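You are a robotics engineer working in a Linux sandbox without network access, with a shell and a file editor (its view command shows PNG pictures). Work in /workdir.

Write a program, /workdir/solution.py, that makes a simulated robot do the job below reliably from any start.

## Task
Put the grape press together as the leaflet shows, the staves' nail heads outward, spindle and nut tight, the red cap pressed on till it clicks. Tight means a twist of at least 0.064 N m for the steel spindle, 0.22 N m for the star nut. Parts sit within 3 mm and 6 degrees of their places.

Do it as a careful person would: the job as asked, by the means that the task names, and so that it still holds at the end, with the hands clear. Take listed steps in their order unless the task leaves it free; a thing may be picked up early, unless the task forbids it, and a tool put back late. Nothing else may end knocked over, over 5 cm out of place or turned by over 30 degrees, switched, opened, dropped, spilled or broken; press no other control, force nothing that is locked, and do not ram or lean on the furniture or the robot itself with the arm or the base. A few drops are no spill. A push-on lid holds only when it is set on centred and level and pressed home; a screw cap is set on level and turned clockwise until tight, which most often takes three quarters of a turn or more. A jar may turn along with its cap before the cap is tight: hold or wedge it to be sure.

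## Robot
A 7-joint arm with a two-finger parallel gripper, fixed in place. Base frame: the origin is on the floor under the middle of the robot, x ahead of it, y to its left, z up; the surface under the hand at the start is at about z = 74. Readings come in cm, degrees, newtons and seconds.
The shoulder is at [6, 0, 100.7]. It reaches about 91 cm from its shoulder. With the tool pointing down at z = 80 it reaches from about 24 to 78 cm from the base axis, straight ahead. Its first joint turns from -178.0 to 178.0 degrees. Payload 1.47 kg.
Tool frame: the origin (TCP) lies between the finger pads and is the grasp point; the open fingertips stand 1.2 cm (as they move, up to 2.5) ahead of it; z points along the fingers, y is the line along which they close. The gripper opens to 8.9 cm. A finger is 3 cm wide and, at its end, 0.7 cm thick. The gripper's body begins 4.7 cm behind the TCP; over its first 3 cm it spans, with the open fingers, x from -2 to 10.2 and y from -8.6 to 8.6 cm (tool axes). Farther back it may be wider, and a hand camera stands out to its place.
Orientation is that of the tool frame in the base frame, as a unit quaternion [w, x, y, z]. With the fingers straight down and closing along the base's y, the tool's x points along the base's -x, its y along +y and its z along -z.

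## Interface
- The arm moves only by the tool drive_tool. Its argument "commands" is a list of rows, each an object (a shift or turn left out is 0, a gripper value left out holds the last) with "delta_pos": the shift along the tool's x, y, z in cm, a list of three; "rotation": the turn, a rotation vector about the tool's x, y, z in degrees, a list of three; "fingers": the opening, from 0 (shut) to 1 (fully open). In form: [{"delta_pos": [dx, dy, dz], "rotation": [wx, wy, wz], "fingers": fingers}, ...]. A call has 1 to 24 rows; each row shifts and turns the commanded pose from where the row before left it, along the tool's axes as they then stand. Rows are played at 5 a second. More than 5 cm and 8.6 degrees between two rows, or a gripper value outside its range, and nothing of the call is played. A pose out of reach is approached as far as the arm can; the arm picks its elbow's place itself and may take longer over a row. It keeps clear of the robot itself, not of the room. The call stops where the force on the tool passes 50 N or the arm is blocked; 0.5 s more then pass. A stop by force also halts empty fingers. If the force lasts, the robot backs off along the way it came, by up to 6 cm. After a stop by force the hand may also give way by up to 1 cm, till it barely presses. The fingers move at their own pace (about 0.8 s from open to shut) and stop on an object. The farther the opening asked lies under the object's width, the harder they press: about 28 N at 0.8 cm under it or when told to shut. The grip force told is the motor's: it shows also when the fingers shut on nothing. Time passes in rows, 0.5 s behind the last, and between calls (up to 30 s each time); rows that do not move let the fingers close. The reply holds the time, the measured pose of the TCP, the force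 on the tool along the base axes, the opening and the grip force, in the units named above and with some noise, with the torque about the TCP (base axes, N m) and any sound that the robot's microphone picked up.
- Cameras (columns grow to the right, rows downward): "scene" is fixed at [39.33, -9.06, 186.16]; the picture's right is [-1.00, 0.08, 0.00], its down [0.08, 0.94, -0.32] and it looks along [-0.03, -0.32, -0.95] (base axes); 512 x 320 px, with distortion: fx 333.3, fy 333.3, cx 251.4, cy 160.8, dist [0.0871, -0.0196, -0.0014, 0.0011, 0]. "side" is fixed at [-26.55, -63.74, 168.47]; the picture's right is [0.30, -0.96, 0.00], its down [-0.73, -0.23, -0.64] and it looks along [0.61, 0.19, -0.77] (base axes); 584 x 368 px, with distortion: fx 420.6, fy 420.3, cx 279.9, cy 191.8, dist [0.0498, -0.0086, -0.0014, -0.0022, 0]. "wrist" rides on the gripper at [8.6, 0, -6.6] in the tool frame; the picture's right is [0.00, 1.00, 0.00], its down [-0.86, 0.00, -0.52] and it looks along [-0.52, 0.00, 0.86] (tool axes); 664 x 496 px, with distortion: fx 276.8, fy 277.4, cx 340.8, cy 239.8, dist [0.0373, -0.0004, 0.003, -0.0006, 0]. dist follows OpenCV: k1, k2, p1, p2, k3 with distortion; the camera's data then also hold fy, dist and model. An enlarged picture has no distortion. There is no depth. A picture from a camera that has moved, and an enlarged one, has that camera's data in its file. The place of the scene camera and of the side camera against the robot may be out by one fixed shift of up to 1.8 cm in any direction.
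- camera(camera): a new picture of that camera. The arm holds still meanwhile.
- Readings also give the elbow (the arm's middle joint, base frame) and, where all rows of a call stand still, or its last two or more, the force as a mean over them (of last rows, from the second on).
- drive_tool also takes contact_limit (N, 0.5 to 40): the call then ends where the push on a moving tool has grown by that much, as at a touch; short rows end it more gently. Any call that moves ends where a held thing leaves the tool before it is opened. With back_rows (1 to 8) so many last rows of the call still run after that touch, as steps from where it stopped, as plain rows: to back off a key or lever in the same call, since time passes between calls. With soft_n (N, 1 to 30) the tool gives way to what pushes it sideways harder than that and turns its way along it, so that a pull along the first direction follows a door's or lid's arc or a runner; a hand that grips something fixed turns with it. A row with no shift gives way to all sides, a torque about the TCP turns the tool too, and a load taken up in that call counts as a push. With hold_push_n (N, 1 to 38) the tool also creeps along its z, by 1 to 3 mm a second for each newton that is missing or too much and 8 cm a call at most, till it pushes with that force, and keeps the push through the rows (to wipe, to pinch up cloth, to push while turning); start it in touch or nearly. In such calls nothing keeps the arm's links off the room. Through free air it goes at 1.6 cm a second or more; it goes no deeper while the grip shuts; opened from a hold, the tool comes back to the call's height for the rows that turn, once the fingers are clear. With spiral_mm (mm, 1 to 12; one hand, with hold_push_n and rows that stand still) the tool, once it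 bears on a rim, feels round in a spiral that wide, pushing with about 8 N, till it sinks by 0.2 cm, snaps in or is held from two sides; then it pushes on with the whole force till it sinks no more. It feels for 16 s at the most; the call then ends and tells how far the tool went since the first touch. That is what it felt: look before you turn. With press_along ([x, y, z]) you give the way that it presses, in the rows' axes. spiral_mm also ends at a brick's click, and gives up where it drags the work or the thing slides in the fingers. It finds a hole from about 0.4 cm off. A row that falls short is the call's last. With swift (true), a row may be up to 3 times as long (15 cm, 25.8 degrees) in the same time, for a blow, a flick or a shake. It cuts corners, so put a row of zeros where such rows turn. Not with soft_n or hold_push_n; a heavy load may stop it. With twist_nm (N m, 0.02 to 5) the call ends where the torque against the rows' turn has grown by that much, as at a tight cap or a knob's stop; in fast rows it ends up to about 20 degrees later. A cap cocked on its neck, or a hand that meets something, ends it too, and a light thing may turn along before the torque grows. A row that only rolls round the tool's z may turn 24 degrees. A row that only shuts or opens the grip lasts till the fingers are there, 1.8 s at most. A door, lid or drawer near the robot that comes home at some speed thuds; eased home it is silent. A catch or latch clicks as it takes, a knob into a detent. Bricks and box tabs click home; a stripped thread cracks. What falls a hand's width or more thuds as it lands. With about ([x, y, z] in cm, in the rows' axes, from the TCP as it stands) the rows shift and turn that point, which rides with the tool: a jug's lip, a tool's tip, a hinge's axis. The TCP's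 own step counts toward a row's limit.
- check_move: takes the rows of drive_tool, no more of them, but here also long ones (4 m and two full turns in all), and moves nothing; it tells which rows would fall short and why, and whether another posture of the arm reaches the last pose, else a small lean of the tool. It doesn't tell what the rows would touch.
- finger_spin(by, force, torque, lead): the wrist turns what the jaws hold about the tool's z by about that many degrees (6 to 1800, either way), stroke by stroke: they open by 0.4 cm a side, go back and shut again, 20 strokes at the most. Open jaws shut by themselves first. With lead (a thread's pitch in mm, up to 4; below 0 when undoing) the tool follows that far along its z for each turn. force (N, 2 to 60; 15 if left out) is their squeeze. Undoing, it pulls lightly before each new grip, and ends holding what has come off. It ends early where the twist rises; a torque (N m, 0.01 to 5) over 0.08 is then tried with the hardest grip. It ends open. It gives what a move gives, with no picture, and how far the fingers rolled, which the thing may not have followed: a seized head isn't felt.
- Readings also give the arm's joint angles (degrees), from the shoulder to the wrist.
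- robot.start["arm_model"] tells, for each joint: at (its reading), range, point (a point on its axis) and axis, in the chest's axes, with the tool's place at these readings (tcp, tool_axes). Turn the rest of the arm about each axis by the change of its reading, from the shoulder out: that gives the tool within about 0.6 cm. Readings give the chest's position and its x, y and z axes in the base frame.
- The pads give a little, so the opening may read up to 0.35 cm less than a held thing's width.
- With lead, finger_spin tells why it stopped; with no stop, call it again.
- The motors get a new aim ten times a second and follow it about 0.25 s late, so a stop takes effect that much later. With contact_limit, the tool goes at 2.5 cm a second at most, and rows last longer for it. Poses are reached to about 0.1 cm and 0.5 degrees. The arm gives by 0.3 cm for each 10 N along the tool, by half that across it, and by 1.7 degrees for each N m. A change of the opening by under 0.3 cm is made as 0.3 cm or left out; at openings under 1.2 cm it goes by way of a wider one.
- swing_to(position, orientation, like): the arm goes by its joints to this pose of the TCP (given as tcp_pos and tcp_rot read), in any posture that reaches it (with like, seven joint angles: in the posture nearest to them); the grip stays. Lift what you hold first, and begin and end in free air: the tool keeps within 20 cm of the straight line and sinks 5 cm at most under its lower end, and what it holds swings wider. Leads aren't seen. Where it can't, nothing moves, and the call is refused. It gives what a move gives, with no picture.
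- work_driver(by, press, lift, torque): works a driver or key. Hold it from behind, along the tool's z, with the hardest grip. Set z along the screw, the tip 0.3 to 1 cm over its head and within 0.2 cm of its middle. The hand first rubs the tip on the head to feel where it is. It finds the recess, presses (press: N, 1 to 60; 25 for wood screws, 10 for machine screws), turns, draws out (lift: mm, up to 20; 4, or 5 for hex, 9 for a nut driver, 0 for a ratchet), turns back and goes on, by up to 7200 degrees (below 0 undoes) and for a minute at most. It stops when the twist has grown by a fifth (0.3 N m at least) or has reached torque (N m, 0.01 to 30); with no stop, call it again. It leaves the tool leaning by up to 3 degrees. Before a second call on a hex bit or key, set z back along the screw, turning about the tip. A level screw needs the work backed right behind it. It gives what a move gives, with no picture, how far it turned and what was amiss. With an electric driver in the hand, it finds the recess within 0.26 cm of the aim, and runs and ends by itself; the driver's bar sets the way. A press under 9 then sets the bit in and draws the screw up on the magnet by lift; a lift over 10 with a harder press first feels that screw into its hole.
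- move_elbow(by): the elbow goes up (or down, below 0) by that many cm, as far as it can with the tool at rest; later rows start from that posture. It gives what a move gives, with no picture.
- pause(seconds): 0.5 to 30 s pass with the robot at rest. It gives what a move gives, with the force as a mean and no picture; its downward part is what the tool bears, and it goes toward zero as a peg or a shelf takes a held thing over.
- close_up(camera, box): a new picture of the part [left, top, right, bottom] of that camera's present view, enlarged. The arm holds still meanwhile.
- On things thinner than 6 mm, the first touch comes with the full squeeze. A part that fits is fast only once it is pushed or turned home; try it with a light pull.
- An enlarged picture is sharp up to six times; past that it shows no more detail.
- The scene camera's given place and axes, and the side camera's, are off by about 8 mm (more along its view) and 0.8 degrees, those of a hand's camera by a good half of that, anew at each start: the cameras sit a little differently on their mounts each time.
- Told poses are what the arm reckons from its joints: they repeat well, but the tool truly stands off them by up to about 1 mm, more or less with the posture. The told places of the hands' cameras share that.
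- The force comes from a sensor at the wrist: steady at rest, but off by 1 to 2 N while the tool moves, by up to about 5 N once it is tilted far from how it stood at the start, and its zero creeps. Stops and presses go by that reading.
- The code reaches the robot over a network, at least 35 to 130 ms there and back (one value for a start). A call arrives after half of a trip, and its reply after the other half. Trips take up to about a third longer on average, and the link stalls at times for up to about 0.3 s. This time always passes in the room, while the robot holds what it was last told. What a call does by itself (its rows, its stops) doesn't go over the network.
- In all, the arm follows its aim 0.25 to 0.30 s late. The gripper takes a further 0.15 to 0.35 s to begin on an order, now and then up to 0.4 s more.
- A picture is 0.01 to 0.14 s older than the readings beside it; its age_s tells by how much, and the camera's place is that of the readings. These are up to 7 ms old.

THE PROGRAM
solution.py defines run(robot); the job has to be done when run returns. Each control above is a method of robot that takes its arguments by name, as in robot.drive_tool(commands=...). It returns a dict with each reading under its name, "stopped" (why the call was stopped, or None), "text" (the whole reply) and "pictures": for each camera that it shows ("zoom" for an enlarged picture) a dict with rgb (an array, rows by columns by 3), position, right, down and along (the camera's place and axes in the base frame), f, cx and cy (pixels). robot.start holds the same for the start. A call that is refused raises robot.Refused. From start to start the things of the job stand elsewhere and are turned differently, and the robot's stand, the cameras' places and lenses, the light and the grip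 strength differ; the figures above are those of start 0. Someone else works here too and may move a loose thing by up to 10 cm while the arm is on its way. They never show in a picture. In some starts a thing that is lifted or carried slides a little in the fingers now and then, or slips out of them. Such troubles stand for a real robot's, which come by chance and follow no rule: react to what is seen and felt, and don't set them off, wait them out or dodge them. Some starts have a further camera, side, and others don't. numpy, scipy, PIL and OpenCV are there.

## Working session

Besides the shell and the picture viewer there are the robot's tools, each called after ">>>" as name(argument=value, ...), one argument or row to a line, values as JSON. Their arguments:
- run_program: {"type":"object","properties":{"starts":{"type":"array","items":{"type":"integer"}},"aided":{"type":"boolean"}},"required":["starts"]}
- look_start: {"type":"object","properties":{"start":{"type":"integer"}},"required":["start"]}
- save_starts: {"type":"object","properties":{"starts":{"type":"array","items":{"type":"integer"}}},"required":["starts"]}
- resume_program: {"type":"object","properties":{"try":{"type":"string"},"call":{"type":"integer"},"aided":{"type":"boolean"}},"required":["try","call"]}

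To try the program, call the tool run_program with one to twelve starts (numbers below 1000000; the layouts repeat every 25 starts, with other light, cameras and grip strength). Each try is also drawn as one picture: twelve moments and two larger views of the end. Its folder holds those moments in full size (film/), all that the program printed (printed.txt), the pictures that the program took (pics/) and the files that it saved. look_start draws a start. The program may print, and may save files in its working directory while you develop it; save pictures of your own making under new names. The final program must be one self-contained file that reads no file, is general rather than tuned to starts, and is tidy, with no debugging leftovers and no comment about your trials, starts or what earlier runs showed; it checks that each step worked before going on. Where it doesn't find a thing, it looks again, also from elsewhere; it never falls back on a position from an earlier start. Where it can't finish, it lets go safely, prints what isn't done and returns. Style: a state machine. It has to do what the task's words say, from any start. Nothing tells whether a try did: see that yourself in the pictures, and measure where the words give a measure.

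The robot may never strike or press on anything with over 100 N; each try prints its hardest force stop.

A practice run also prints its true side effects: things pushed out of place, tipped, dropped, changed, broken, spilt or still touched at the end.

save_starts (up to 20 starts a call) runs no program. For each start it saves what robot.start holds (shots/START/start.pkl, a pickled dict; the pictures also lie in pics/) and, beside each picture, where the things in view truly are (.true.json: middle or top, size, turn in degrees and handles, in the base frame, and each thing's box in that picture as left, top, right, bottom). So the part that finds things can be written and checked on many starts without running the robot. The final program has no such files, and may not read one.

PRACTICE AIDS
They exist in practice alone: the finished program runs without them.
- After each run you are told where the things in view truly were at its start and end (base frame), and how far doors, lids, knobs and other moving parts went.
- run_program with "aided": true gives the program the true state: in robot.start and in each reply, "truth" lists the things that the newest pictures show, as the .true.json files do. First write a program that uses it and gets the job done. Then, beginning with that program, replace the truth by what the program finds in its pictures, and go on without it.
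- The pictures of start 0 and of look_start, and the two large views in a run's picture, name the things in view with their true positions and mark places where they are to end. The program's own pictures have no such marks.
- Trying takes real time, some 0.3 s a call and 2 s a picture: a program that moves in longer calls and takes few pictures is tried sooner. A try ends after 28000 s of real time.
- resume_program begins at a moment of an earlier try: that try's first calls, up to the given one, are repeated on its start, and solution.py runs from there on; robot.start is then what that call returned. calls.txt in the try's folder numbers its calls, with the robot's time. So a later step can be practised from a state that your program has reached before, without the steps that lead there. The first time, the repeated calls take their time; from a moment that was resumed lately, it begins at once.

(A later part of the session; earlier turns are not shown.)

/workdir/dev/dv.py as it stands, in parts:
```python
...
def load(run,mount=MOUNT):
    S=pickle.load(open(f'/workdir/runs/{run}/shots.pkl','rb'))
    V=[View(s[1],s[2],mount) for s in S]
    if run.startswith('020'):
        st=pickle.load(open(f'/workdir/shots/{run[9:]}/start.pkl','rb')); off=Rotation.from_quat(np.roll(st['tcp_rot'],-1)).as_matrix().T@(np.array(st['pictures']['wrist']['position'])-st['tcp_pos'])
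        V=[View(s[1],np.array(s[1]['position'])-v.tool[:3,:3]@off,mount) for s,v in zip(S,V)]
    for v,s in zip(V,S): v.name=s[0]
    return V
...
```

View /workdir/tmp/m.png

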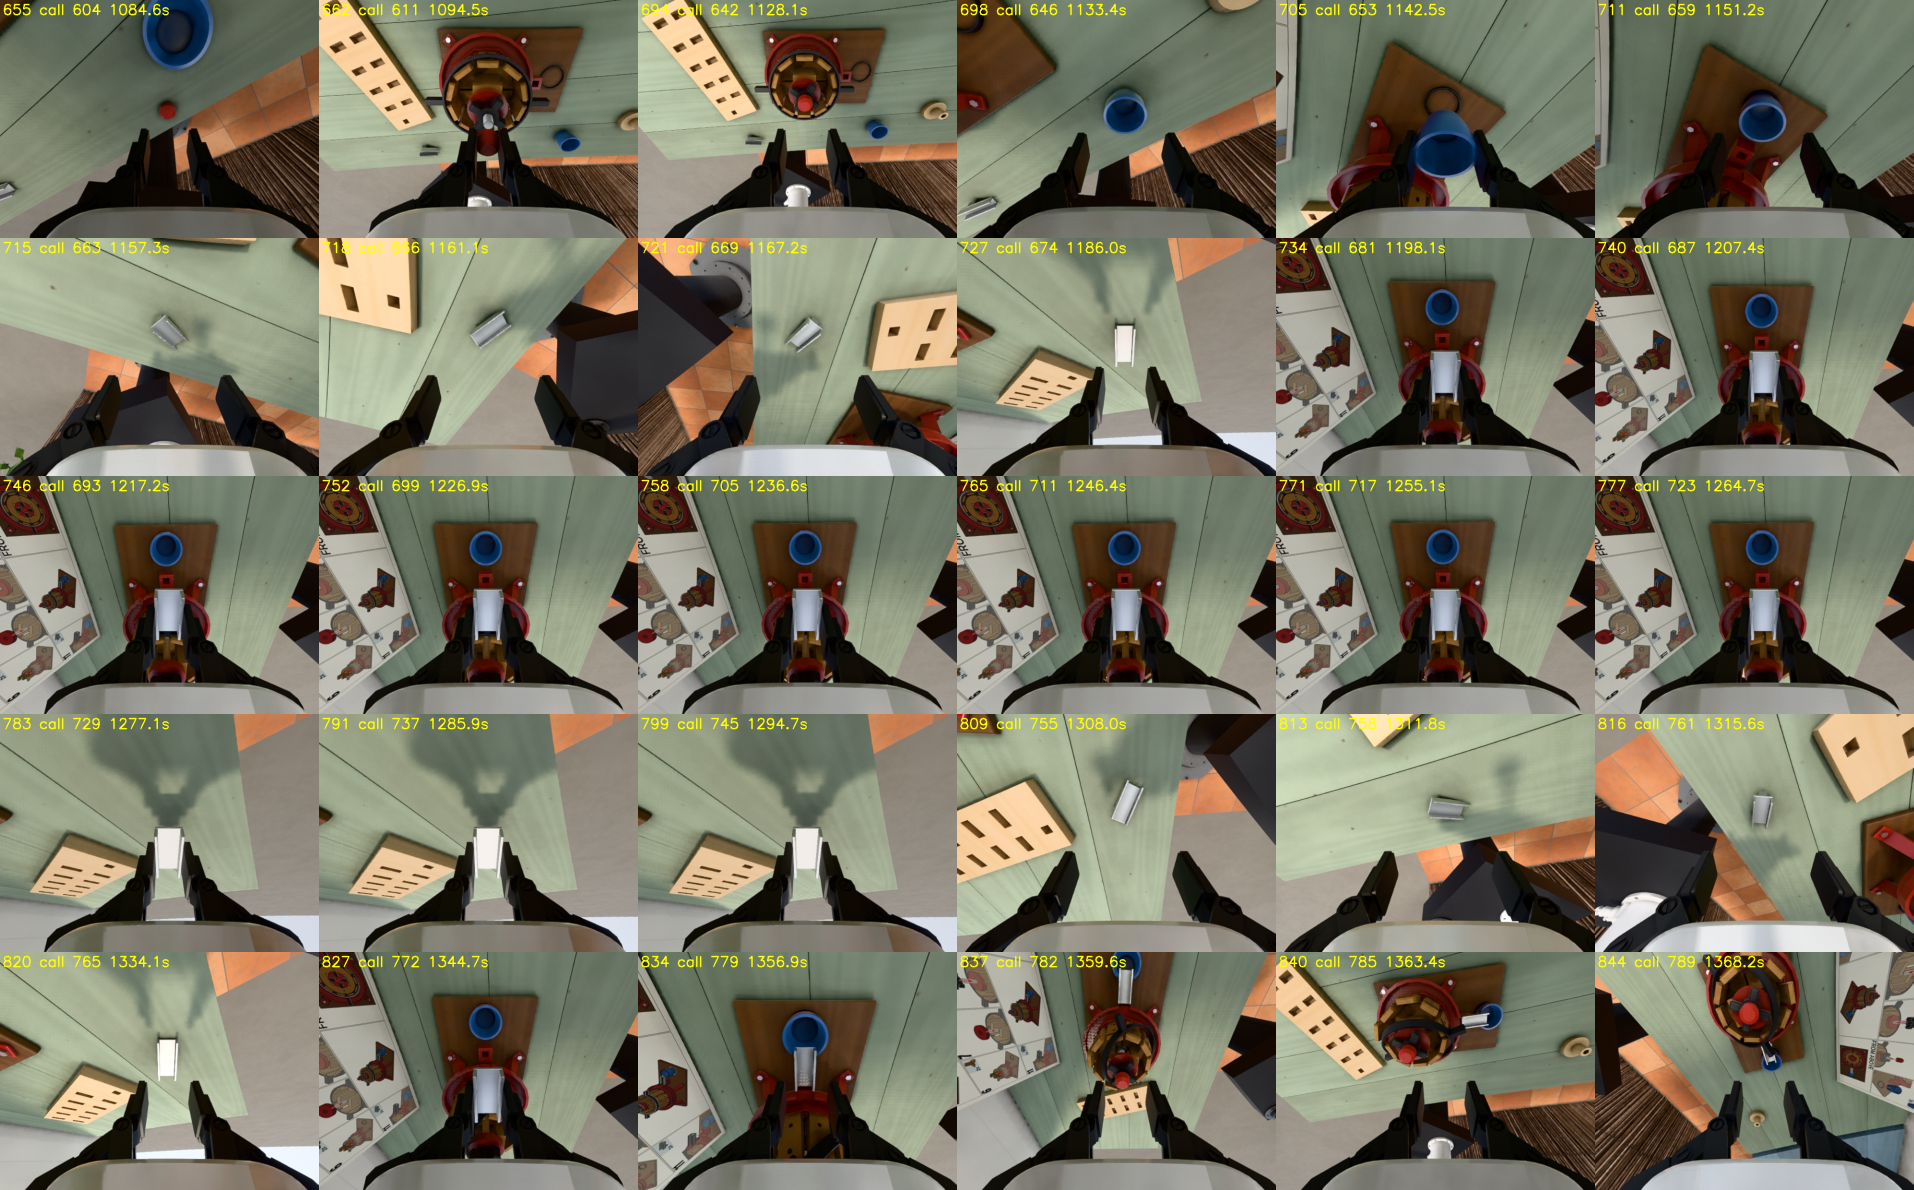

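```bash
cd /workdir; ls runs/047_start299/film; python - <<'E'
import cv2,numpy as np,json,glob
d='runs/047_start299/pics/'
ims=[]
for n in (694,734,777,827,834,840):
    im=cv2.imread(d+f'{n}_wrist.png')
    box=(200,130,480,440) if n not in(694,840) else (200,0,520,300)
    im=im[box[1]:box[3],box[0]:box[2]]; im=cv2.resize(im,(600,640),interpolation=cv2.INTER_CUBIC)
    im=np.uint8(255*(im/255.)**0.6)
    cv2.putText(im,str(n),(5,30),0,1,(0,255,255),2); ims.append(im)
cv2.imwrite('tmp/m.png',np.vstack([np.hstack(ims[:3]),np.hstack(ims[3:])]))
for n in (727,734,740,746,752,758,765,771,777,783,820,827,834):
    j=json.load(open(d+f'{n}_wrist.json')); print(n,j['position'],np.round(j['along'],3),np.round(j['right'],3))
E
grep -n -A14 "^SPOUT\|^HOOP" dev/p2_parts.py | head -80
```

```text
00_0s.png
01_43s.png
02_113s.png
03_162s.png
04_239s.png
05_336s.png
06_467s.png
07_656s.png
08_909s.png
09_1061s.png
10_1243s.png
11_1410s.png
727 [26.26, 21.97, 86.55] [-0.226  0.773 -0.592] [-0.96  -0.28   0.002]
734 [66.52, 21.02, 101.62] [-0.338  0.395 -0.854] [-0.762 -0.647  0.002]
740 [66.39, 21.19, 102.06] [-0.314  0.373 -0.873] [-0.763 -0.647 -0.002]
746 [66.25, 21.25, 102.14] [-0.308  0.369 -0.877] [-0.766 -0.642 -0.001]
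752 [66.24, 21.32, 102.05] [-0.31   0.373 -0.875] [-0.766 -0.643 -0.003]
758 [66.41, 21.31, 102.15] [-0.316  0.376 -0.871] [-0.765 -0.644 -0.   ]
765 [66.29, 21.3, 102.17] [-0.306  0.377 -0.874] [-0.771 -0.637 -0.005]
771 [66.02, 21.38, 102.15] [-0.305  0.378 -0.874] [-0.77  -0.638 -0.007]
777 [66.32, 21.28, 102.08] [-0.312  0.38  -0.871] [-0.77  -0.638 -0.003]
783 [25.29, 24.12, 83.93] [-0.195  0.766 -0.613] [-0.968 -0.252 -0.007]
820 [25.85, 21.68, 86.48] [-0.204  0.781 -0.59 ] [-0.967 -0.255 -0.002]
827 [66.69, 21.01, 101.78] [-0.338  0.392 -0.855] [-0.762 -0.648  0.004]
834 [66.59, 21.0, 94.39] [-0.333  0.387 -0.86 ] [-0.761 -0.649  0.002]
203:HOOP = Kind("hoop", [("black", [tube(6.7, 6.4, 0, 1.38, 48), *around(box(6.5, 9.36, -0.49, 0.49, 0.1, 1.28), 2)])],
204-            pinch((8.4, 0, 0.7), 90, 1.0, [0.45, 0.2], range(-40, 41, 10)), fold=2, flips=1.38)
205-BOARD = board_kind()
206-PLATE = Kind("thrust plate",
207-             [("red", [lathe([(2.79, 0), (2.79, 1.0), (0.78, 1.0), (0.66, 0.88), (0.66, 0)], 40, hollow=True)])],
208-             pinch((0, 0, 0.6), 0, 5.55, [0.42, 0.15], range(-50, 51, 10)), fold=0, flips=1.0)
209-NUT = Kind("star nut", [("black", [tube(1.39, 0.64, 0, 2.0, 32), *around(box(1, 2.63, -0.49, 0.49, 0.65, 1.87), 4)])],
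210-           pinch((0, 0, 1.25), 0, 5.4, [0.7, 0.35])
211-           + pinch((0, 0, 1.0), 0, 5.4, [0.35], (-140, -130, 130, 140)), fold=4, ways=4)
212-CAP = Kind("cap", [("red", [lathe([(1.09, 0), (1.09, 1.39), (0.7, 1.8)], 32)])],
213-           pinch((0, 0, 0.85), 0, 2.18, [0.55, 0.25])
214-           + pinch((0, 0, 0.35), 0, 2.18, [0.28], cost=1.5, asides=(-0.6, 0.6)),
215-           fold=0, ways=3, slants=(turn(x=-13), turn(x=13)))
216-CUP = Kind("cup", [("blue", [lathe([(2.3, 0), (2.69, 2.43), (2.8, 4.42), (2.47, 4.42), (2.0, 0.3)], hollow=True),
217-                             lathe([(2.1, 0.02), (2.1, 0.3)], 12)])],
--
219:SPOUT = spout_kind()
220-
221-
```

View /workdir/tmp/m.png

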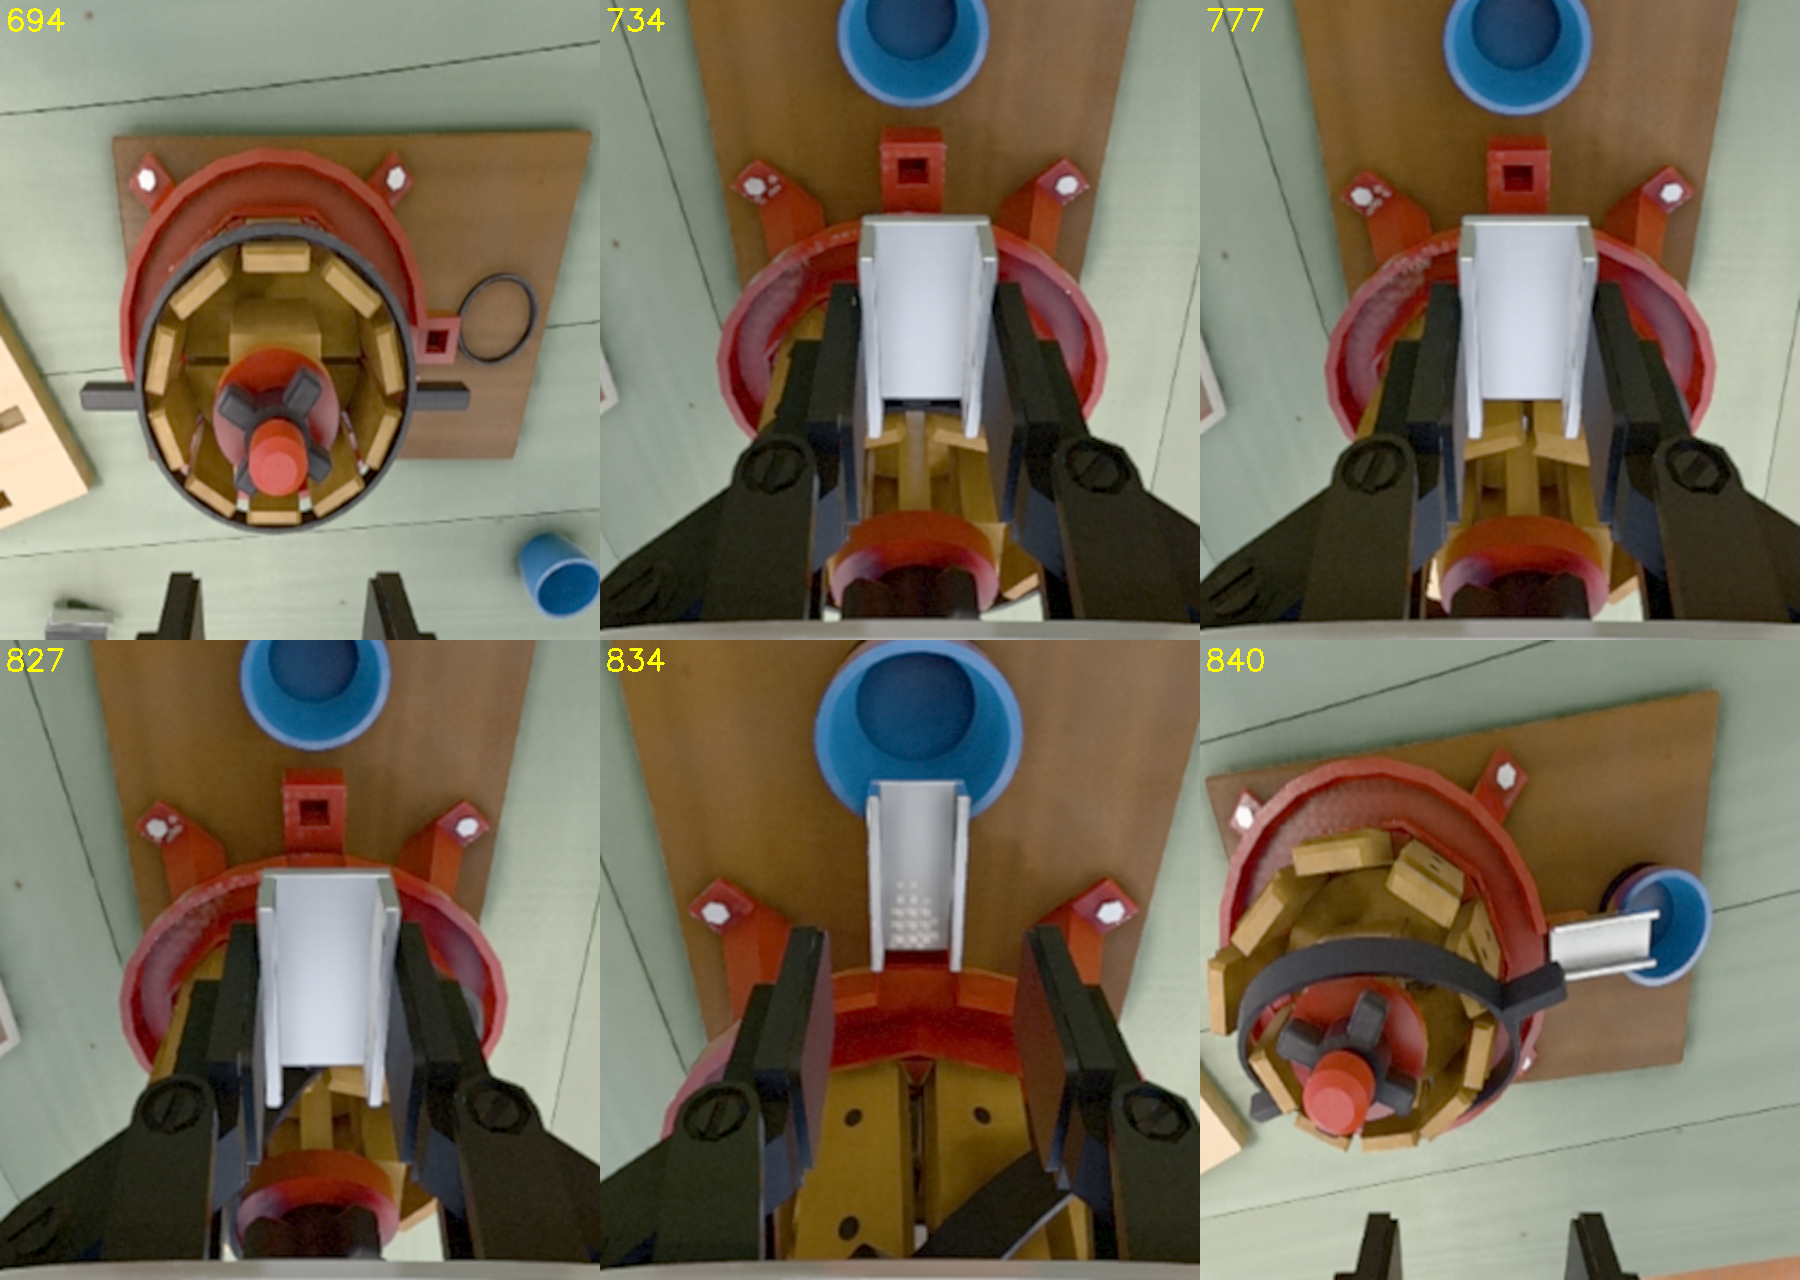

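```bash
cd /workdir; grep -l SNAP dev/*.py; ls runs | tail -40 | tr '\n' ' '; grep -n -B2 -A22 "def spout_kind" dev/p2_parts.py; cat dev/p5_arm.py
```

```text
dev/z_dev.py
042_start262 042_start263 042_start274 044_start251 045_start275 045_start276 045_start277 045_start278 045_start279 045_start280 045_start281 045_start282 045_start283 045_start284 045_start285 045_start286 046_start287 046_start288 046_start289 046_start290 046_start291 046_start292 046_start293 046_start294 046_start295 046_start296 046_start297 046_start301 047_start298 047_start299 047_start300 047_start302 047_start303 047_start304 047_start305 047_start306 047_start307 047_start308 047_start309 047_start310 165-
166-
167:def spout_kind():
168-    peg = loft([level(rect(-r, r, -r, r), z) for r, z in ((0.42, -1.75), (0.6, -1.55), (0.6, 0.05))])
169-    solids = [box(-1, 4.6, -1.25, 1.25, 0, 0.29), peg, *around(box(-2.8, 2.8, 1.01, 1.25, 0.28, 1.46), 2)]
170-    solids[2:] = [moved(wall, shift(1.8)) for wall in solids[2:]]
171-    grips = (pinch((3.1, 0, 0.75), 90, 2.5, [0.7, 0.35], cost=0.2) + pinch((1.9, 0, 0.75), 90, 2.5, [0.7, 0.35])
172-             + pinch((1.8, 0, 0.5), 0, 5.6, [0.6, 0.25, -0.1], cost=1.5)
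173-             + pinch((0.3, 0, 0.75), 90, 2.5, [0.6], cost=1.0)
174-             + [(shift(2.9, side * 0.9, 0.73) @ turn(x=-side * 90) @ G, width, cost)
175-                for side in (-1, 1) for G, width, cost in pinch((0, 0, 0), 90, 1.46, [0.5], range(-40, 41, 10), 2.5)])
176-    return Kind("spout", [("grey", solids)], grips, ways=6, slants=(turn(y=-23),))
177-
178-
179-SLOTS = [flat(x, y, 0.8) for y in (-10, -5, 0, 5, 10) for x in (-2.5, 2.5)]
180-PAN = pan_kind()
181-RACK = rack_kind([])
182-STAND = Kind("stand", [("wood", [lathe([(3.0, 0), (3.0, 1.63)]), lathe([(1.2, 1.6), (1.2, 4.53)], 24)])], fold=0)
183-LEAFLET = Kind("leaflet", [("paper", [
184-    loft([level(rect(x, x + 8, 15.5 * u - 0.5, 22 - 5 * u), 27.5 * u) for u in np.linspace(0, 1, 5)])
185-    for x in range(-24, 24, 8)])])
186-SPINDLE = Kind("spindle", [("grey", [lathe([(0.42, 0), (0.5, 0.1), (0.5, 1.0), (0.6, 1.02), (0.6, 10.05)], 20),
187-                                     lathe([(0.59, 10.0), (0.59, 15.05), (0.48, 15.2)], 20)])],
188-               pinch((0, 0, 12.2), 0, 1.2, [1.5], (0,)) + pinch((0, 0, 13.6), 0, 1.2, [1.0], cost=1.0)
189-               + [grip for z in (9.5, 7.0, 12.0, 4.5, 2.5) for cost in [2.5 + abs(z - 9) / 4]
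# ---------------------------------------------------------------- the arm

FULL_OPENING = 8.9
STRAIGHT_WRIST = 23  # from this outward lean on, a sideways lean would swing the wrist round


class Trouble(Exception):
    """A step did not go as planned."""


class Dropped(Trouble):
    """The thing in the hand has left it."""


def wrist_angle(span):
    """The angle, in radians, between the forearm and the line to the shoulder, when that line is so long."""
    return np.arccos(np.clip((span ** 2 + 35.1 ** 2 - 29.8 ** 2) / (2 * span * 35.1), -1, 1))


class Chain:
    """The arm's joints: where they put the tool, and which angles reach a pose."""

    def __init__(self, start):
        model = start["arm_model"]
        chest = pose(start["chest position"], np.array(start["chest axes"]).T)
        self.zero, self.range = np.array(model["at"]), np.array(model["range"])
        self.points = apply(chest, model["point"])
        self.axes = unit(np.array(model["axis"]) @ chest[:3, :3].T)
        self.tool = chest @ pose(model["tcp"], Rotation.from_matrix(np.array(model["tool_axes"]).T).as_matrix())
        self.shoulder = self.points[0]

    def forward(self, Q):
        """Tool poses, joint places and joint axes for rows of joint angles."""
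        T, step = np.tile(np.eye(4), (2, len(Q), 1, 1))
        places, axes = [], []
        for point, axis, angle in zip(self.points, self.axes, np.radians(Q - self.zero).T):
            places.append(T[:, :3, :3] @ point + T[:, :3, 3])
            axes.append(T[:, :3, :3] @ axis)
            step[:, :3, :3] = Rotation.from_rotvec(angle[:, None] * axis).as_matrix()
            step[:, :3, 3] = point - step[:, :3, :3] @ point
            T = T @ step
        return T @ self.tool, np.stack(places, 1), np.stack(axes, 1)

    def polar(self, T):
        """Bearing, distance, height, outward lean, sideways lean and roll of tool poses."""
        d = T[..., :2, 3] - self.shoulder[:2]
        c, s = np.moveaxis(unit(d), -1, 0)[..., None]
        out, side, up = c * T[..., 0, :3] + s * T[..., 1, :3], c * T[..., 1, :3] - s * T[..., 0, :3], T[..., 2, :3]
        lean = unit(np.stack([out[..., 2], side[..., 2]], -1)) * np.degrees(np.arccos(np.clip(-up[..., 2:], -1, 1)))
        roll = np.degrees(np.arctan2(side[..., 0] + out[..., 1], side[..., 1] - out[..., 0]))
        return np.stack([np.degrees(np.arctan2(d[..., 1], d[..., 0])), np.linalg.norm(d, axis=-1), T[..., 2, 3],
                         lean[..., 0], lean[..., 1], wrap(roll + 180)], -1)

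    def from_polar(self, bearing, distance, height, outward=0.0, sideways=0.0, roll=0.0):
        return (flat(*self.shoulder[:2], height, bearing) @ shift(distance)
                @ turn(sideways, -outward) @ DOWN @ turn(z=roll - 180))

    def distance(self, T):
        return np.linalg.norm(T[..., :2, 3] - self.shoulder[:2], axis=-1)

    def wrist(self, T):
        """Where the forearm ends, from the shoulder, when the arm stretches least."""
        z = T[..., :3, 2]
        W = T[..., :3, 3] - 24.67 * z - self.shoulder
        return W - 7.6 * unit(W - (W * z).sum(-1, keepdims=True) * z)

    def spare(self, T):
        """How much reach is left at tool poses."""
        span = np.linalg.norm(self.wrist(T), axis=-1)
        return np.minimum(64.5 - span, span - 20)

    def bend(self, T):
        """About how far the wrist is bent down from straight at tool poses, with the elbow up."""
        W = self.wrist(T)
        span = np.linalg.norm(W, axis=-1)
        slope = np.degrees(np.arccos(-W[..., 2] / span) - wrist_angle(span))
        return slope - 11 - self.polar(T)[..., 3]

    def forearm(self, T):
        """A frame at the forearm's end, its z towards the raised elbow, and the forearm's box in it."""
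        z = T[:3, 2]
        neck = T[:3, 3] - 24.67 * z - self.shoulder
        side = unit(np.cross((0, 0, 1), neck))
        offset = under = unit(np.cross(side, z))
        for _ in range(2):
            W = neck + 7.6 * offset
            up = unit(Rotation.from_rotvec(side * wrist_angle(np.linalg.norm(W))).apply(-W))
            across = up - (up @ z) * z
            offset = unit(across * np.sign(across @ under) + 0.1 * under)
        side = unit(np.cross(up, np.cross(side, up)))
        return pose(W + self.shoulder, np.c_[np.cross(side, up), side, up]), np.array([(-6, 6, -7, 7, -5, 30)])

    def solve(self, goals):
        """Joint angles for tool poses, elbow up, and whether each is reached with room to spare."""
        goals = np.array(goals)
        Q = np.array([(p[0], p[1] - 40, 0, 200 - 1.8 * p[1], 0, 60 - p[3], p[5]) for p in map(self.polar, goals)])
        Q[:, 3] = np.maximum(Q[:, 3], 65)
        for _ in range(40):
            T, places, axes = self.forward(Q)
            turned = Rotation.from_matrix(goals[:, :3, :3] @ T[:, :3, :3].transpose(0, 2, 1)).as_rotvec()
            error = np.c_[(goals[:, :3, 3] - T[:, :3, 3]) / 30, turned][..., None]
            Jt = np.concatenate([np.cross(axes, T[:, None, :3, 3] - places) / 30, axes], 2)
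            J = Jt.transpose(0, 2, 1)
            Ji = Jt @ np.linalg.inv(J @ Jt + 2e-4 * np.eye(6))
            ease = -np.radians(Q * (0, 0, 0.3, 0, 0.1, 0, 0))[..., None]
            step = (Ji @ (error - J @ ease) + ease)[..., 0]
            Q += np.degrees(step) * np.minimum(1, 0.35 / np.maximum(np.abs(step).max(1, keepdims=True), 1e-9))
            Q[:, 3] = np.maximum(Q[:, 3], 27)
        within = ((Q > self.range[:, 0] + 8) & (Q < self.range[:, 1] - 8)).all(1)
        return Q, within & (np.linalg.norm(error[..., 0], axis=1) < 0.004)


class Arm:
    """The robot's controls, with the commanded pose (aim), the last readings and the load, as (kind, pose in the hand).

    `excess` is how much higher the readings put the tool than it truly stands.
    """

    def __init__(self, robot):
        self.robot, self.chain, self.mount = robot, Chain(robot.start), MOUNT
        self.heard, self.load, self.excess = [], None, 0.0
        self.read(robot.start)
        self.aim = self.tool

    def read(self, reply):
        self.reply = reply
        axes = Rotation.from_quat(np.roll(reply["tcp_rot"], -1)).as_matrix()
        self.tool = shift(z=-self.excess) @ pose(reply["tcp_pos"], axes)
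        self.force = np.array(reply.get("mean force", reply["ft_force"]), float)
        self.twist, self.width = reply["moment"][2], reply["gripper_width"]
        self.joints = np.array(reply["joint angles"])
        if reply.get("heard"):
            self.heard.append(str(reply["heard"]))
        stopped = reply.get("stopped")
        if self.load and stopped and "left the tool" in stopped:
            self.load, self.aim = None, self.tool
            raise Dropped("it slipped out of the fingers")
        return stopped

    def heard_click(self):
        return any("snap" in sound or "click" in sound for sound in self.heard)

    def follow(self, poses, **options):
        """Plays one row for each pose. Returns why the robot stopped early, or None."""
        for first in range(0, len(poses), 24):
            part = [self.aim] + list(poses[first:first + 24])
            steps = [inv(a) @ b for a, b in zip(part, part[1:])]
            rows = [{"delta_pos": s[:3, 3].tolist(), "rotation": rotvec(s).tolist()} for s in steps]
            stopped = self.read(self.robot.drive_tool(commands=rows, **options))
            miss = inv(part[-1]) @ self.tool
            free = not stopped and "hold_push_n" not in options and np.linalg.norm(self.force) < 15
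            if free and (np.linalg.norm(miss[:3, 3]) > 2.5 or np.linalg.norm(rotvec(miss)) > 12):
                self.aim = self.tool
                raise Trouble("the arm fell short of its aim")
            self.aim = self.tool if stopped or "hold_push_n" in options else part[-1]
            if stopped:
                return stopped
        return None

    def line(self, *goals, step=4.5, angle=8.0, **options):
        """Straight moves through the goals, in rows of at most `step` cm and `angle` degrees."""
        poses = [self.aim]
        for goal in goals:
            start = poses[-1]
            way, spin = goal[:3, 3] - start[:3, 3], rotvec(inv(start) @ goal)
            n = int(np.ceil(max(np.linalg.norm(way) / step, np.linalg.norm(spin) / angle, 1e-6)))
            poses += [shift(*(way * k / n)) @ start @ turn(*(spin * k / n)) for k in range(1, n + 1)]
        return self.follow(poses[1:], **options)

    def roll(self, by, angle=22.5, sink=0.0, **options):
        n = int(np.ceil(abs(by) / angle))
        return self.follow([self.aim @ flat(0, 0, sink * k / n, by * k / n) for k in range(1, n + 1)], **options)

    def rest(self, rows=2, **options):
        return self.follow([self.aim] * rows, **options)

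    def back_off(self):
        """Goes a little straight up, as far as the reach allows."""
        self.line(shift(z=np.clip(2 * self.chain.spare(self.tool), 0, 3)) @ self.tool, step=1.0)

    def fingers(self, width):
        self.read(self.robot.drive_tool(commands=[{"fingers": float(np.clip(width / FULL_OPENING, 0, 1))}]))

    def raise_elbow(self):
        if abs(self.joints[2]) > 25:
            self.read(self.robot.move_elbow(by=20))

    def twisted(self):
        """Whether the elbow or the wrist has swung round into a posture that is not planned for."""
        return abs(self.joints[2]) > 70 or abs(self.joints[4]) > 115

    def untwist(self):
        """Takes up the usual posture again, high over the table, where shoulder and wrist turn freely."""
        high = self.chain.from_polar(self.chain.polar(self.aim)[0], 62, TABLE + 37, 53)
        rows = int((high[2, 3] - self.aim[2, 3]) / 4)
        if rows > 0:
            self.read(self.robot.drive_tool(commands=[{"delta_pos": (4 * self.aim[2, :3]).tolist()}] * rows))
            self.aim = self.tool
        try:
            self.swing(high, self.joints)
        except self.robot.Refused:
            self.line(high)
        self.swing(high, self.chain.solve([high])[0][0])

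    def swing(self, goal, like):
        quaternion = np.roll(Rotation.from_matrix(goal[:3, :3]).as_quat(), 1).tolist()
        self.read(self.robot.swing_to(position=goal[:3, 3].tolist(), orientation=quaternion, like=like.tolist()))
        self.aim = self.tool

    def settle(self):
        """Lets the arm come to rest in free air, and counts further moves from where it really is."""
        self.rest(1)
        self.aim = self.tool

    def picture(self):
        self.settle()
        return View(self.robot.camera(camera="wrist")["pictures"]["wrist"], self.tool[:3, 3], self.mount, self.width)
```

```bash
cd /workdir; cat dev/p6_world.py
```

```text
# ---------------------------------------------------------------- what stands where, and room to move

class Thing:
    """One thing on the table. Its pose is None while it is unknown or in the hand, doubtful if it may lie otherwise.

    `hint` is where it was lost, `barren` lists the places where a close look did not show it, `failures` counts
    the steps that went wrong with it, and `makeshifts` lists where it was dragged, or gripped askew, and by what shift.
    """

    def __init__(self, kind):
        self.kind, self.base, self.local, self.doubtful = kind, None, None, kind is SPOUT
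        self.hint, self.barren, self.failures, self.makeshifts = None, [], 0, []

    @property
    def pose(self):
        return self.local if self.base is None else self.base.pose @ self.local

    @property
    def middle(self):
        return apply(self.pose, self.kind.centre)

    def put(self, T, base=None):
        """Sets the pose. With a base, the thing follows when that is found elsewhere."""
        self.base, self.local = base, T if base is None else inv(base.pose) @ T

    def lose(self, place):
        """Notes that the thing is not at a place, but likely near it."""
        self.put(None)
        self.hint, self.barren = place, self.barren + [place]


def summits(P, cell=0.3):
    """The highest of the points over each cell of the table."""
    P = P[np.argsort(-P[:, 2])]
    return P[np.unique(np.round(P[:, :2] / cell) @ (10000, 1), return_index=True)[1]]


def corners(boxes):
    B = boxes.reshape(-1, 3, 2)
    return np.concatenate([B[:, (0, 1, 2), (i, j, k)] for i in (0, 1) for j in (0, 1) for k in (0, 1)])


def bottom(T, boxes):
    """The height of the lowest corner of boxes in the frame T."""
    return apply(T, corners(boxes))[:, 2].min()


def rise(T, boxes, P, margin):
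    """How far boxes in the frame T must go straight up to stand a margin clear above the points."""
    C = apply(T, corners(boxes))
    low, high = C.min(0) - 1.8 * margin, C.max(0) + 1.8 * margin
    P = P[(P > low).all(1) & (P[:, :2] < high[:2]).all(1)]
    Q, down = apply(inv(T), P), np.where(np.abs(T[2, :3]) < 1e-6, 1e-6, -T[2, :3])
    ends = np.sort((boxes.reshape(-1, 3, 2) + (-margin, margin)) / down[:, None], 2)
    Q = (Q / down).astype(np.float32)
    most = 0.0
    for enter, leave in ends.transpose(0, 2, 1):
        last = (leave - Q).min(1)
        most = last[last > (enter - Q).max(1)].max(initial=most)
    return float(most)


def holds_any(T, boxes, P, margin=0.0):
    """Whether any of the points lie in, or within a margin of, boxes in the frame T."""
    C = apply(T, corners(boxes))
    Q = apply(inv(T), P[((P > C.min(0) - 2 * margin) & (P < C.max(0) + 2 * margin)).all(1)])[:, None]
    return ((Q > boxes[:, ::2] - margin) & (Q < boxes[:, 1::2] + margin)).all(2).any()


def arch(z):
    """The lowest concave curve over the values."""
    z, i = np.array(z, float), 0
    while i < len(z) - 1:
        j = i + 1 + int(((z[i + 1:] - z[i]) / np.arange(1, len(z) - i)).argmax())
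        z[i:j + 1], i = np.linspace(z[i], z[j], j - i + 1), j
    return z


class World:
    """The things as last seen, the free room between them, and the tool poses at which a grip has failed (snags)."""

    def __init__(self, chain):
        self.chain, self.outline, self.snags = chain, None, []
        self.pan, self.leaflet, self.rack, self.stand = Thing(PAN), Thing(LEAFLET), Thing(RACK), Thing(STAND)
        self.spindle, self.staves = Thing(SPINDLE), [Thing(STAVE) for _ in SLOTS]
        self.large = [Thing(kind) for kind in (GRID, BOARD, BOARD)]
        self.small = [Thing(kind) for kind in (HOOP, CUP, PLATE, NUT, CAP, SPOUT)]
        self.parts = [self.spindle, *self.large, *self.small, *self.staves]

    def known(self, *skip):
        return [thing for thing in (self.pan, self.leaflet, self.rack, self.stand, *self.parts)
                if thing.local is not None and thing not in skip]

    def riders(self, base):
        return [thing for thing in self.parts if thing.base is base]

    def dots(self, *skip):
        return np.vstack([np.zeros((1, 3))] + [apply(thing.pose, thing.kind.dots) for thing in self.known(*skip)])

    def points(self, *skip):
        return summits(self.dots(*skip))

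    def covers(self, kind, T, *skip):
        """The meshes, with their poses, that may hide some of a thing at a pose."""
        return [(other.kind.mesh, other.pose) for other in self.known(self.leaflet, *skip)
                if np.linalg.norm(other.middle - apply(T, kind.centre)) < other.kind.radius + kind.radius + 8]

    def on_table(self, p):
        """How far inside the table's edge a place is."""
        return cv2.pointPolygonTest(self.outline, (float(p[0]), float(p[1])), True)

    def level(self, p):
        """The height of the flat surface at a place."""
        if self.rack.local is not None:
            x, y, _ = apply(inv(self.rack.pose), p)
            if abs(x) < 5.5 and -17 < y < 12:
                return TABLE + 2.05
        if self.pan.local is not None:
            x, y, _ = apply(inv(self.pan.pose), p)
            if -9.9 < x < 19.7 and abs(y) < 9.8:
                return TABLE + (8.6 if np.hypot(x, y) < 9 else 1.0)
        return TABLE

    def sunk(self, P):
        """How deep points lie in the table, the rack or the pan's board."""
        depth = TABLE - P[:, 2].min()
        for base, (x0, x1, y0, y1) in ((self.rack, (-5.5, 5.5, -17, 12)), (self.pan, (-9.9, 19.7, -9.8, 9.8))):
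            x, y, z = apply(inv(base.pose), P).T
            depth = max(depth, np.min([x - x0, x1 - x, y - y0, y1 - y, 0.9 - z], 0).max())
        return depth

    def lift(self, T, width, P, load=None, floor=TABLE, sag=0.0, margin=1.2):
        """How far the tool must go up for the arm and its load, lower by `sag`, to clear the points and the floor."""
        frames = [(T, hand_boxes(width)), self.chain.forearm(T)]
        if load:
            frames.append((shift(z=-sag) @ T @ load[1], load[0].bounds))
        return max(max(rise(F, boxes, P, margin), floor + margin - bottom(F, boxes)) for F, boxes in frames)

    def route(self, start, goal, width, load=None):
        """Tool poses up from the start, round the shoulder over everything and down to the goal."""
        chain, P = self.chain, self.points()
        a, b = chain.polar(start), chain.polar(goal)
        b[0] = a[0] + wrap(b[0] - a[0])
        pace = np.array([1 / 4.2 * np.radians(max(a[1], b[1])), 1 / 4.2, 1 / 4.2, 1 / 7.8, 1 / 7.8, 1 / 7.8])
        far, best = np.linalg.norm(start[:2, 3] - goal[:2, 3]) > 12, (-1.3, None)
        straightens = abs(a[5] - b[5]) > 100 and min(chain.bend(start), chain.bend(goal)) < 5
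        leeway = max(-chain.spare(start), 0)
        for pull, lean in ((0, 0), (4, 0), (0, 15), (8, 0), (4, 15), (0, 30), (14, 0), (10, 20), (20, 10)):
            t = np.linspace(0, 1, int(2.5 * np.linalg.norm((b - a) * pace) + pull + lean / 2) + 2)
            Q = a + np.outer(t, b - a) + np.outer(np.minimum(1, 4 * np.minimum(t, 1 - t)), (0, -pull, 0, lean, 0, 0))
            if max(a[3], b[3]) > STRAIGHT_WRIST and (max(abs(a[4]), abs(b[4])) > 13 or straightens):
                Q[:, 3:5] = np.transpose([np.interp(t, (0, 0.5, 1), (a[k], via, b[k])) for k, via in ((3, 12), (4, 0))])
                Q[:, 5] = np.interp(t, (0.25, 0.75), (a[5], b[5]))
            floors, sags = TABLE + 7 * far * ((t > 0.2) & (t < 0.8)), 1.6 * far * (t < 0.9)
            Q[:, 2] += [self.lift(chain.from_polar(*q), width, P, load, *room) for q, *room in zip(Q, floors, sags)]
            Q[1:-1, 2] = ndimage.maximum_filter1d(Q[:, 2], 3)[1:-1]
            Q[:, 2] = arch(Q[:, 2])
            steps = np.diff(Q, axis=0) * pace
            rows = np.maximum(np.linalg.norm(steps[:, :3], axis=1), np.linalg.norm(steps[:, [0, 3, 4, 5]], axis=1))
            way = np.r_[0, np.cumsum(rows)]
            marks = np.linspace(0, way[-1], int(way[-1]) + 2)
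            poses = [chain.from_polar(*q) for q in np.stack([np.interp(marks, way, column) for column in Q.T], 1)]
            spare = (chain.spare(np.array(poses[1:-1] + [goal])) + leeway * (np.arange(len(poses) - 1) < 8)).min()
            if spare > best[0] + 0.05:
                best = spare, poses
            if spare > -0.1:
                break
        poses = best[1]
        if poses is None:
            raise Trouble("there is no free way for the arm")
        up, down = poses[0][2, 3] - start[2, 3] > 0.2, poses[-1][2, 3] - goal[2, 3] > 0.2
        return poses[:1] * 2 * int(up) + poses[1:] + [poses[-1], goal] * int(down)

    def vantage(self, point, roll, width, away=11.0):
        """A tool pose with about this roll from which the camera sees a point from near by."""
        P, bearing = self.points(), self.chain.polar(shift(*point) @ DOWN)[0]
        for lean in range(0, 61, 10):
            T = self.chain.from_polar(bearing, 50, 0, lean, 0, roll * (1 - lean / 80))
            T = shift(*(point - apply(T, (1.5, 0, away)))) @ T
            T = shift(z=self.lift(T, width, P)) @ T
            if self.chain.spare(T) > 1.5:
                return T
        raise Trouble("a place is out of the camera's reach")

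    def hover(self, T, width):
        """A tool pose a little back from a grip, leaning outward if need be, from which the camera sees the thing."""
        P, pivot = self.points(), flat(*T[:3, 3], self.chain.polar(T)[0])
        for lean in (0, 8, 16, -8, 24, -16, 32, -24, 40, -32):
            H = shift(z=1.5) @ pivot @ turn(y=-lean) @ inv(pivot) @ T @ shift(z=-5)
            H = shift(z=self.lift(H, width, P)) @ H
            if self.chain.spare(H) > 0.5:
                return H
        raise Trouble("a place is out of the camera's reach")

    def free_spots(self, thing, rest, near, avoid=()):
        """Poses on the bare table, in easy reach, where a thing could be set down in a resting pose."""
        grid = plane_grid(self.chain.shoulder, 160, 2.0, TABLE)
        taken = np.ones(grid.shape[:2], np.uint8)
        cv2.fillConvexPoly(taken, np.int32((self.outline[:, 0] - grid[0, 0, :2]) * 2), 0)
        cells = np.int32(np.round((np.vstack([self.points(thing), *avoid]) - grid[0, 0])[:, :2] * 2).clip(0, 320))
        taken[cells[:, 1], cells[:, 0]] = 1
        room = ndimage.distance_transform_edt(1 - taken) / 2
        places = grid[::4, ::4].reshape(-1, 3)
        distance = np.linalg.norm(places[:, :2] - self.chain.shoulder[:2], axis=1)
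        places = places[(distance > 36) & (distance < 65) & (room[::4, ::4].ravel() > 1)]
        spins, foot = [turn(z=a) for a in range(0, 360, 30)], summits(apply(rest, thing.kind.dots), 0.8)
        feet = np.array([apply(S, foot)[:, :2] for S in spins])
        cells = np.int32(np.round((places[:, None, None, :2] + feet - grid[0, 0, :2]) * 2).clip(0, 320))
        gap = room[cells[..., 1], cells[..., 0]].min(2)
        cost = np.linalg.norm(places - near, axis=1) / 8 - np.minimum(gap.mean(1), 6) + 99 * (gap.max(1) < 1.5)
        chosen = []
        for k in np.argsort(cost)[:np.count_nonzero(cost < 50)]:
            if len(chosen) < 3 and all(np.linalg.norm(places[k] - places[j]) > 7 for j in chosen):
                chosen.append(k)
        return [[shift(*places[k]) @ S @ rest for S, g in zip(spins, gap[k]) if g >= 1.5] for k in chosen]


# ---------------------------------------------------------------- choosing a grip

class Station:
    """Equally good poses of a thing at which the hand is to take it or let it go, with one of the grips.

    The hand may let go up to `drop` above them, is best rolled by about `roll` and leans by `lean` at most.
    """

    def __init__(self, world, thing, poses, grips, drop=0.0, roll=0.0, lean=70.0):
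        self.world, self.kind, self.poses, self.grips, self.drop = world, thing.kind, poses, grips, drop
        self.points, self.ways = world.points(thing), {}
        self.points[self.points[:, 2] < TABLE + 2.1, 2] -= 0.16  # fingers may come as near to a board as to the table
        self.tools = np.array(poses)[None] @ np.array([G for G, _, _ in grips])[:, None]
        _, _, _, outward, sideways, rolls = np.moveaxis(world.chain.polar(self.tools), -1, 0)
        slant = np.abs(self.tools[..., 2, 1])
        last_joint = np.abs(rolls - sideways * (1 + np.minimum(outward, 20) / 40))
        self.bounds = (np.abs(rolls - roll) / 250 + np.maximum(last_joint - 145, 0) / 20 + np.abs(sideways) / 50
                       + np.maximum(-outward / 30, outward / 150) + 2 * slant)
        for snag in world.snags:
            self.bounds += 2 * (np.abs((self.tools - snag) * (3, 3, 3, 1)).max((2, 3)) < 1.2)
        hands = {width: corners(hand_boxes(width)) for width in {width for _, width, _ in grips}}
        lowest = np.array([(T[:, 2, :3] @ hands[width].T).min(1) + T[:, 2, 3]
                           for T, (_, width, _) in zip(self.tools, grips)])
        span = np.linalg.norm(world.chain.wrist(self.tools), axis=-1)
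        askew = np.abs(sideways) > np.maximum(world.chain.bend(self.tools), 13)
        cramped = (outward > STRAIGHT_WRIST) & (askew | (span < 28 + 6 * (outward > 42)))
        leaning = (np.abs(sideways) > 55) | (outward < -50) | (self.tools[..., 2, 2] > -np.cos(np.radians(lean)))
        beyond = (np.maximum(np.abs(rolls), last_joint) > 165) | (world.chain.spare(self.tools) < 0.3)
        self.bounds[(lowest < TABLE + 0.1) | (slant > 0.65) | cramped | leaning | beyond] = np.inf

    def best(self, g):
        """The best way to use grip g here, as (cost, tool pose, the thing's pose, opening), or None."""
        if g not in self.ways:
            self.ways[g] = self.try_grip(g)
        return self.ways[g]

    def try_grip(self, g):
        G, width, _ = self.grips[g]
        world, best, fits = self.world, None, {}
        if holds_any(G, np.vstack([hand_boxes(width + 0.25), hand_boxes(width + 1.2)]), self.kind.dots):
            return None
        for k in np.argsort(self.bounds[g]):
            cost, T = self.bounds[g, k], self.tools[g, k]
            if cost == np.inf or best and cost > best[0] - 0.15:
                break
            for opening, extra in zip(np.minimum(width + np.array([1.6, 0.8, 2.6]), 8.8), (0.0, 0.2, 0.5)):
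                boxes, attitude = np.vstack([hand_boxes(opening), hand_boxes(width)[:4]]), (opening, *T[2, :3].round(2))
                if attitude not in fits:
                    fits[attitude] = rise(T, hand_boxes(opening - 0.5), apply(self.poses[k], self.kind.dots), 0.0) == 0
                if best and cost + extra > best[0] or not fits[attitude] or bottom(T, boxes) < TABLE + 0.1:
                    continue
                above = rise(T, boxes, self.points, 0.25)
                F, forearm = world.chain.forearm(T)
                if above > self.drop + 0.01 or rise(F, forearm, self.points, 0.5) or bottom(F, forearm) < TABLE:
                    continue
                lift = world.lift(T, opening, self.points, None if self.kind is PAN else (self.kind, inv(G)))
                spare = world.chain.spare(shift(z=lift) @ T)
                tight = rise(T, boxes, self.points, 0.8) > above + 0.7
                total = cost + extra + 0.5 * above + 0.6 * tight + 0.25 * max(2.5 - spare, 0)
                if spare > 0.1 and (best is None or total < best[0]):
                    best = total, T, self.poses[k], opening
        return best


class Plan:
    """A grip with the tool's poses and openings for taking a thing and for letting it go.

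    The fingers are told to shut to the opening `asked`; under the opening `least` they hold nothing.
    """

    def __init__(self, kind, grip, loose, take, leave):
        self.cost = grip[2] + take[0] + leave[0]
        self.grip, self.width, _ = grip
        _, self.take, self.source, self.opening = take
        _, self.leave, self.target, self.release = leave
        squeeze, give = (0.5, 0.33) if kind is CUP else (1.0, 0.55)
        self.asked, self.least = (0, 0.35) if loose else (self.width - squeeze, self.width - give)
        self.loose = loose


def choose_grip(source, target):
    """The easiest grip that works at both stations, or None."""
    grips = source.grips
    bounds = np.array([cost for _, _, cost in grips]) + source.bounds.min(1) + target.bounds.min(1)
    found, stations = [], sorted((target, source), key=lambda station: -len(station.ways))
    for g in np.argsort(bounds):
        if bounds[g] == np.inf or len(found) >= 12 or found and bounds[g] > min(plan.cost for plan in found) - 0.2:
            break
        if all(station.best(g) for station in stations):
            found.append(Plan(source.kind, grips[g], grips is not source.kind.grips, source.best(g), target.best(g)))
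    for plan in sorted(found, key=lambda plan: plan.cost):
        if source.world.chain.solve([plan.take, plan.leave])[1].all():
            return plan
    return None


def presses(world, thing):
    """Ways to set the shut fingertips on a thing's top, as grips of no width."""
    tops = summits(apply(thing.pose, thing.kind.dots))
    around_each = KDTree(tops).query_ball_point(tops, 0.7, return_length=True)
    tops = summits(tops[around_each >= 0.7 * np.percentile(around_each, 90)], 1.2)
    bearing, found = world.chain.polar(shift(*thing.middle) @ DOWN)[0], []
    for attitude in product((0, 20, -20, 40, -40, 58), (0, 20, -20, 40, -40, 54, -54), range(-135, 136, 45)):
        T = world.chain.from_polar(bearing, 50, 0, *attitude)
        C = apply(T, corners(hand_boxes(0)[:2]))
        lowest = C[C[:, 2] < C[:, 2].min() + 0.05].mean(0)
        found += [(inv(thing.pose) @ shift(*p - lowest) @ T, 0.0, np.linalg.norm((p - thing.middle)[:2]) / 2)
                  for p in tops]
    return found


def ways_out(world, thing, obstacles):
    """Untried straight shifts that nothing hinders, first those that bring a thing farthest into the open."""
    own, solid, tops = apply(thing.pose, thing.kind.dots), KDTree(obstacles), summits(obstacles, 0.8)
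    needed, outline, ways = np.minimum(tops[:, 2] - TABLE + 2, 11), summits(own, 1.5), []

    def touching(way):
        return np.count_nonzero(solid.query(own + way, distance_upper_bound=0.3)[0] < 0.3)

    most = touching(0) + 3
    tried = [unit(way) for place, way in thing.makeshifts if np.linalg.norm(place - thing.middle) < 1.5]
    for direction in np.c_[circle(1, 24), np.zeros(24)]:
        if any(direction @ old > 0.75 for old in tried):
            continue
        for length in np.arange(0.5, 16.5, 0.5):
            way = length * direction
            if touching(way) > most or world.on_table(thing.middle + way) < min(world.on_table(thing.middle), 6):
                break
            if length % 2 == 0:
                gaps = np.linalg.norm(((outline + way)[:, None] - tops)[..., :2], axis=2)
                crowded = (needed - gaps).max(1).clip(0).mean()
                remote = max(abs(world.chain.distance(shift(*thing.middle + way)) - 52) - 6, 0)
                ways.append((crowded + remote / 3 + length / 15, way))
    return [way for _, way in sorted(ways, key=lambda f: f[0])]


def choose_drag(world, thing):
    """How the shut fingertips can draw a thing into the open, as (tool pose on it, shift), or None."""
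    own, near, hand = apply(thing.pose, thing.kind.dots), world.dots(thing), hand_boxes(0)
    near = near[(np.linalg.norm((near - thing.middle)[:, :2], axis=1) < 45) & (near[:, 2] > own[:, 2].min() + 0.3)]
    tops, station = summits(near), Station(world, thing, [thing.pose], presses(world, thing))

    def free(T):
        return not holds_any(T, hand, near, 0.3) and world.chain.spare(T) > 0.3

    def leaves(T):
        back = shift(z=0.8) @ T @ shift(z=-5)
        return (world.chain.spare(back) > 0 and not rise(back, hand, tops, 0.3)
                and not rise(*world.chain.forearm(T), tops, 4.0))

    costs = station.bounds[:, 0] + [cost for _, _, cost in station.grips]
    tools = station.tools[np.argsort(costs)[:np.count_nonzero(costs < np.inf)], 0]
    tools = list(islice((T for T in tools if leaves(T) and free(T) and rise(T, hand, own, 0.0) < 0.4), 12))
    for way, T in product(ways_out(world, thing, near), tools):
        along = np.linspace(1, 0, int(np.linalg.norm(way)), False)
        if leaves(shift(*way) @ T) and all(free(shift(*u * way) @ T) for u in along):
            return T, way
    return None
```

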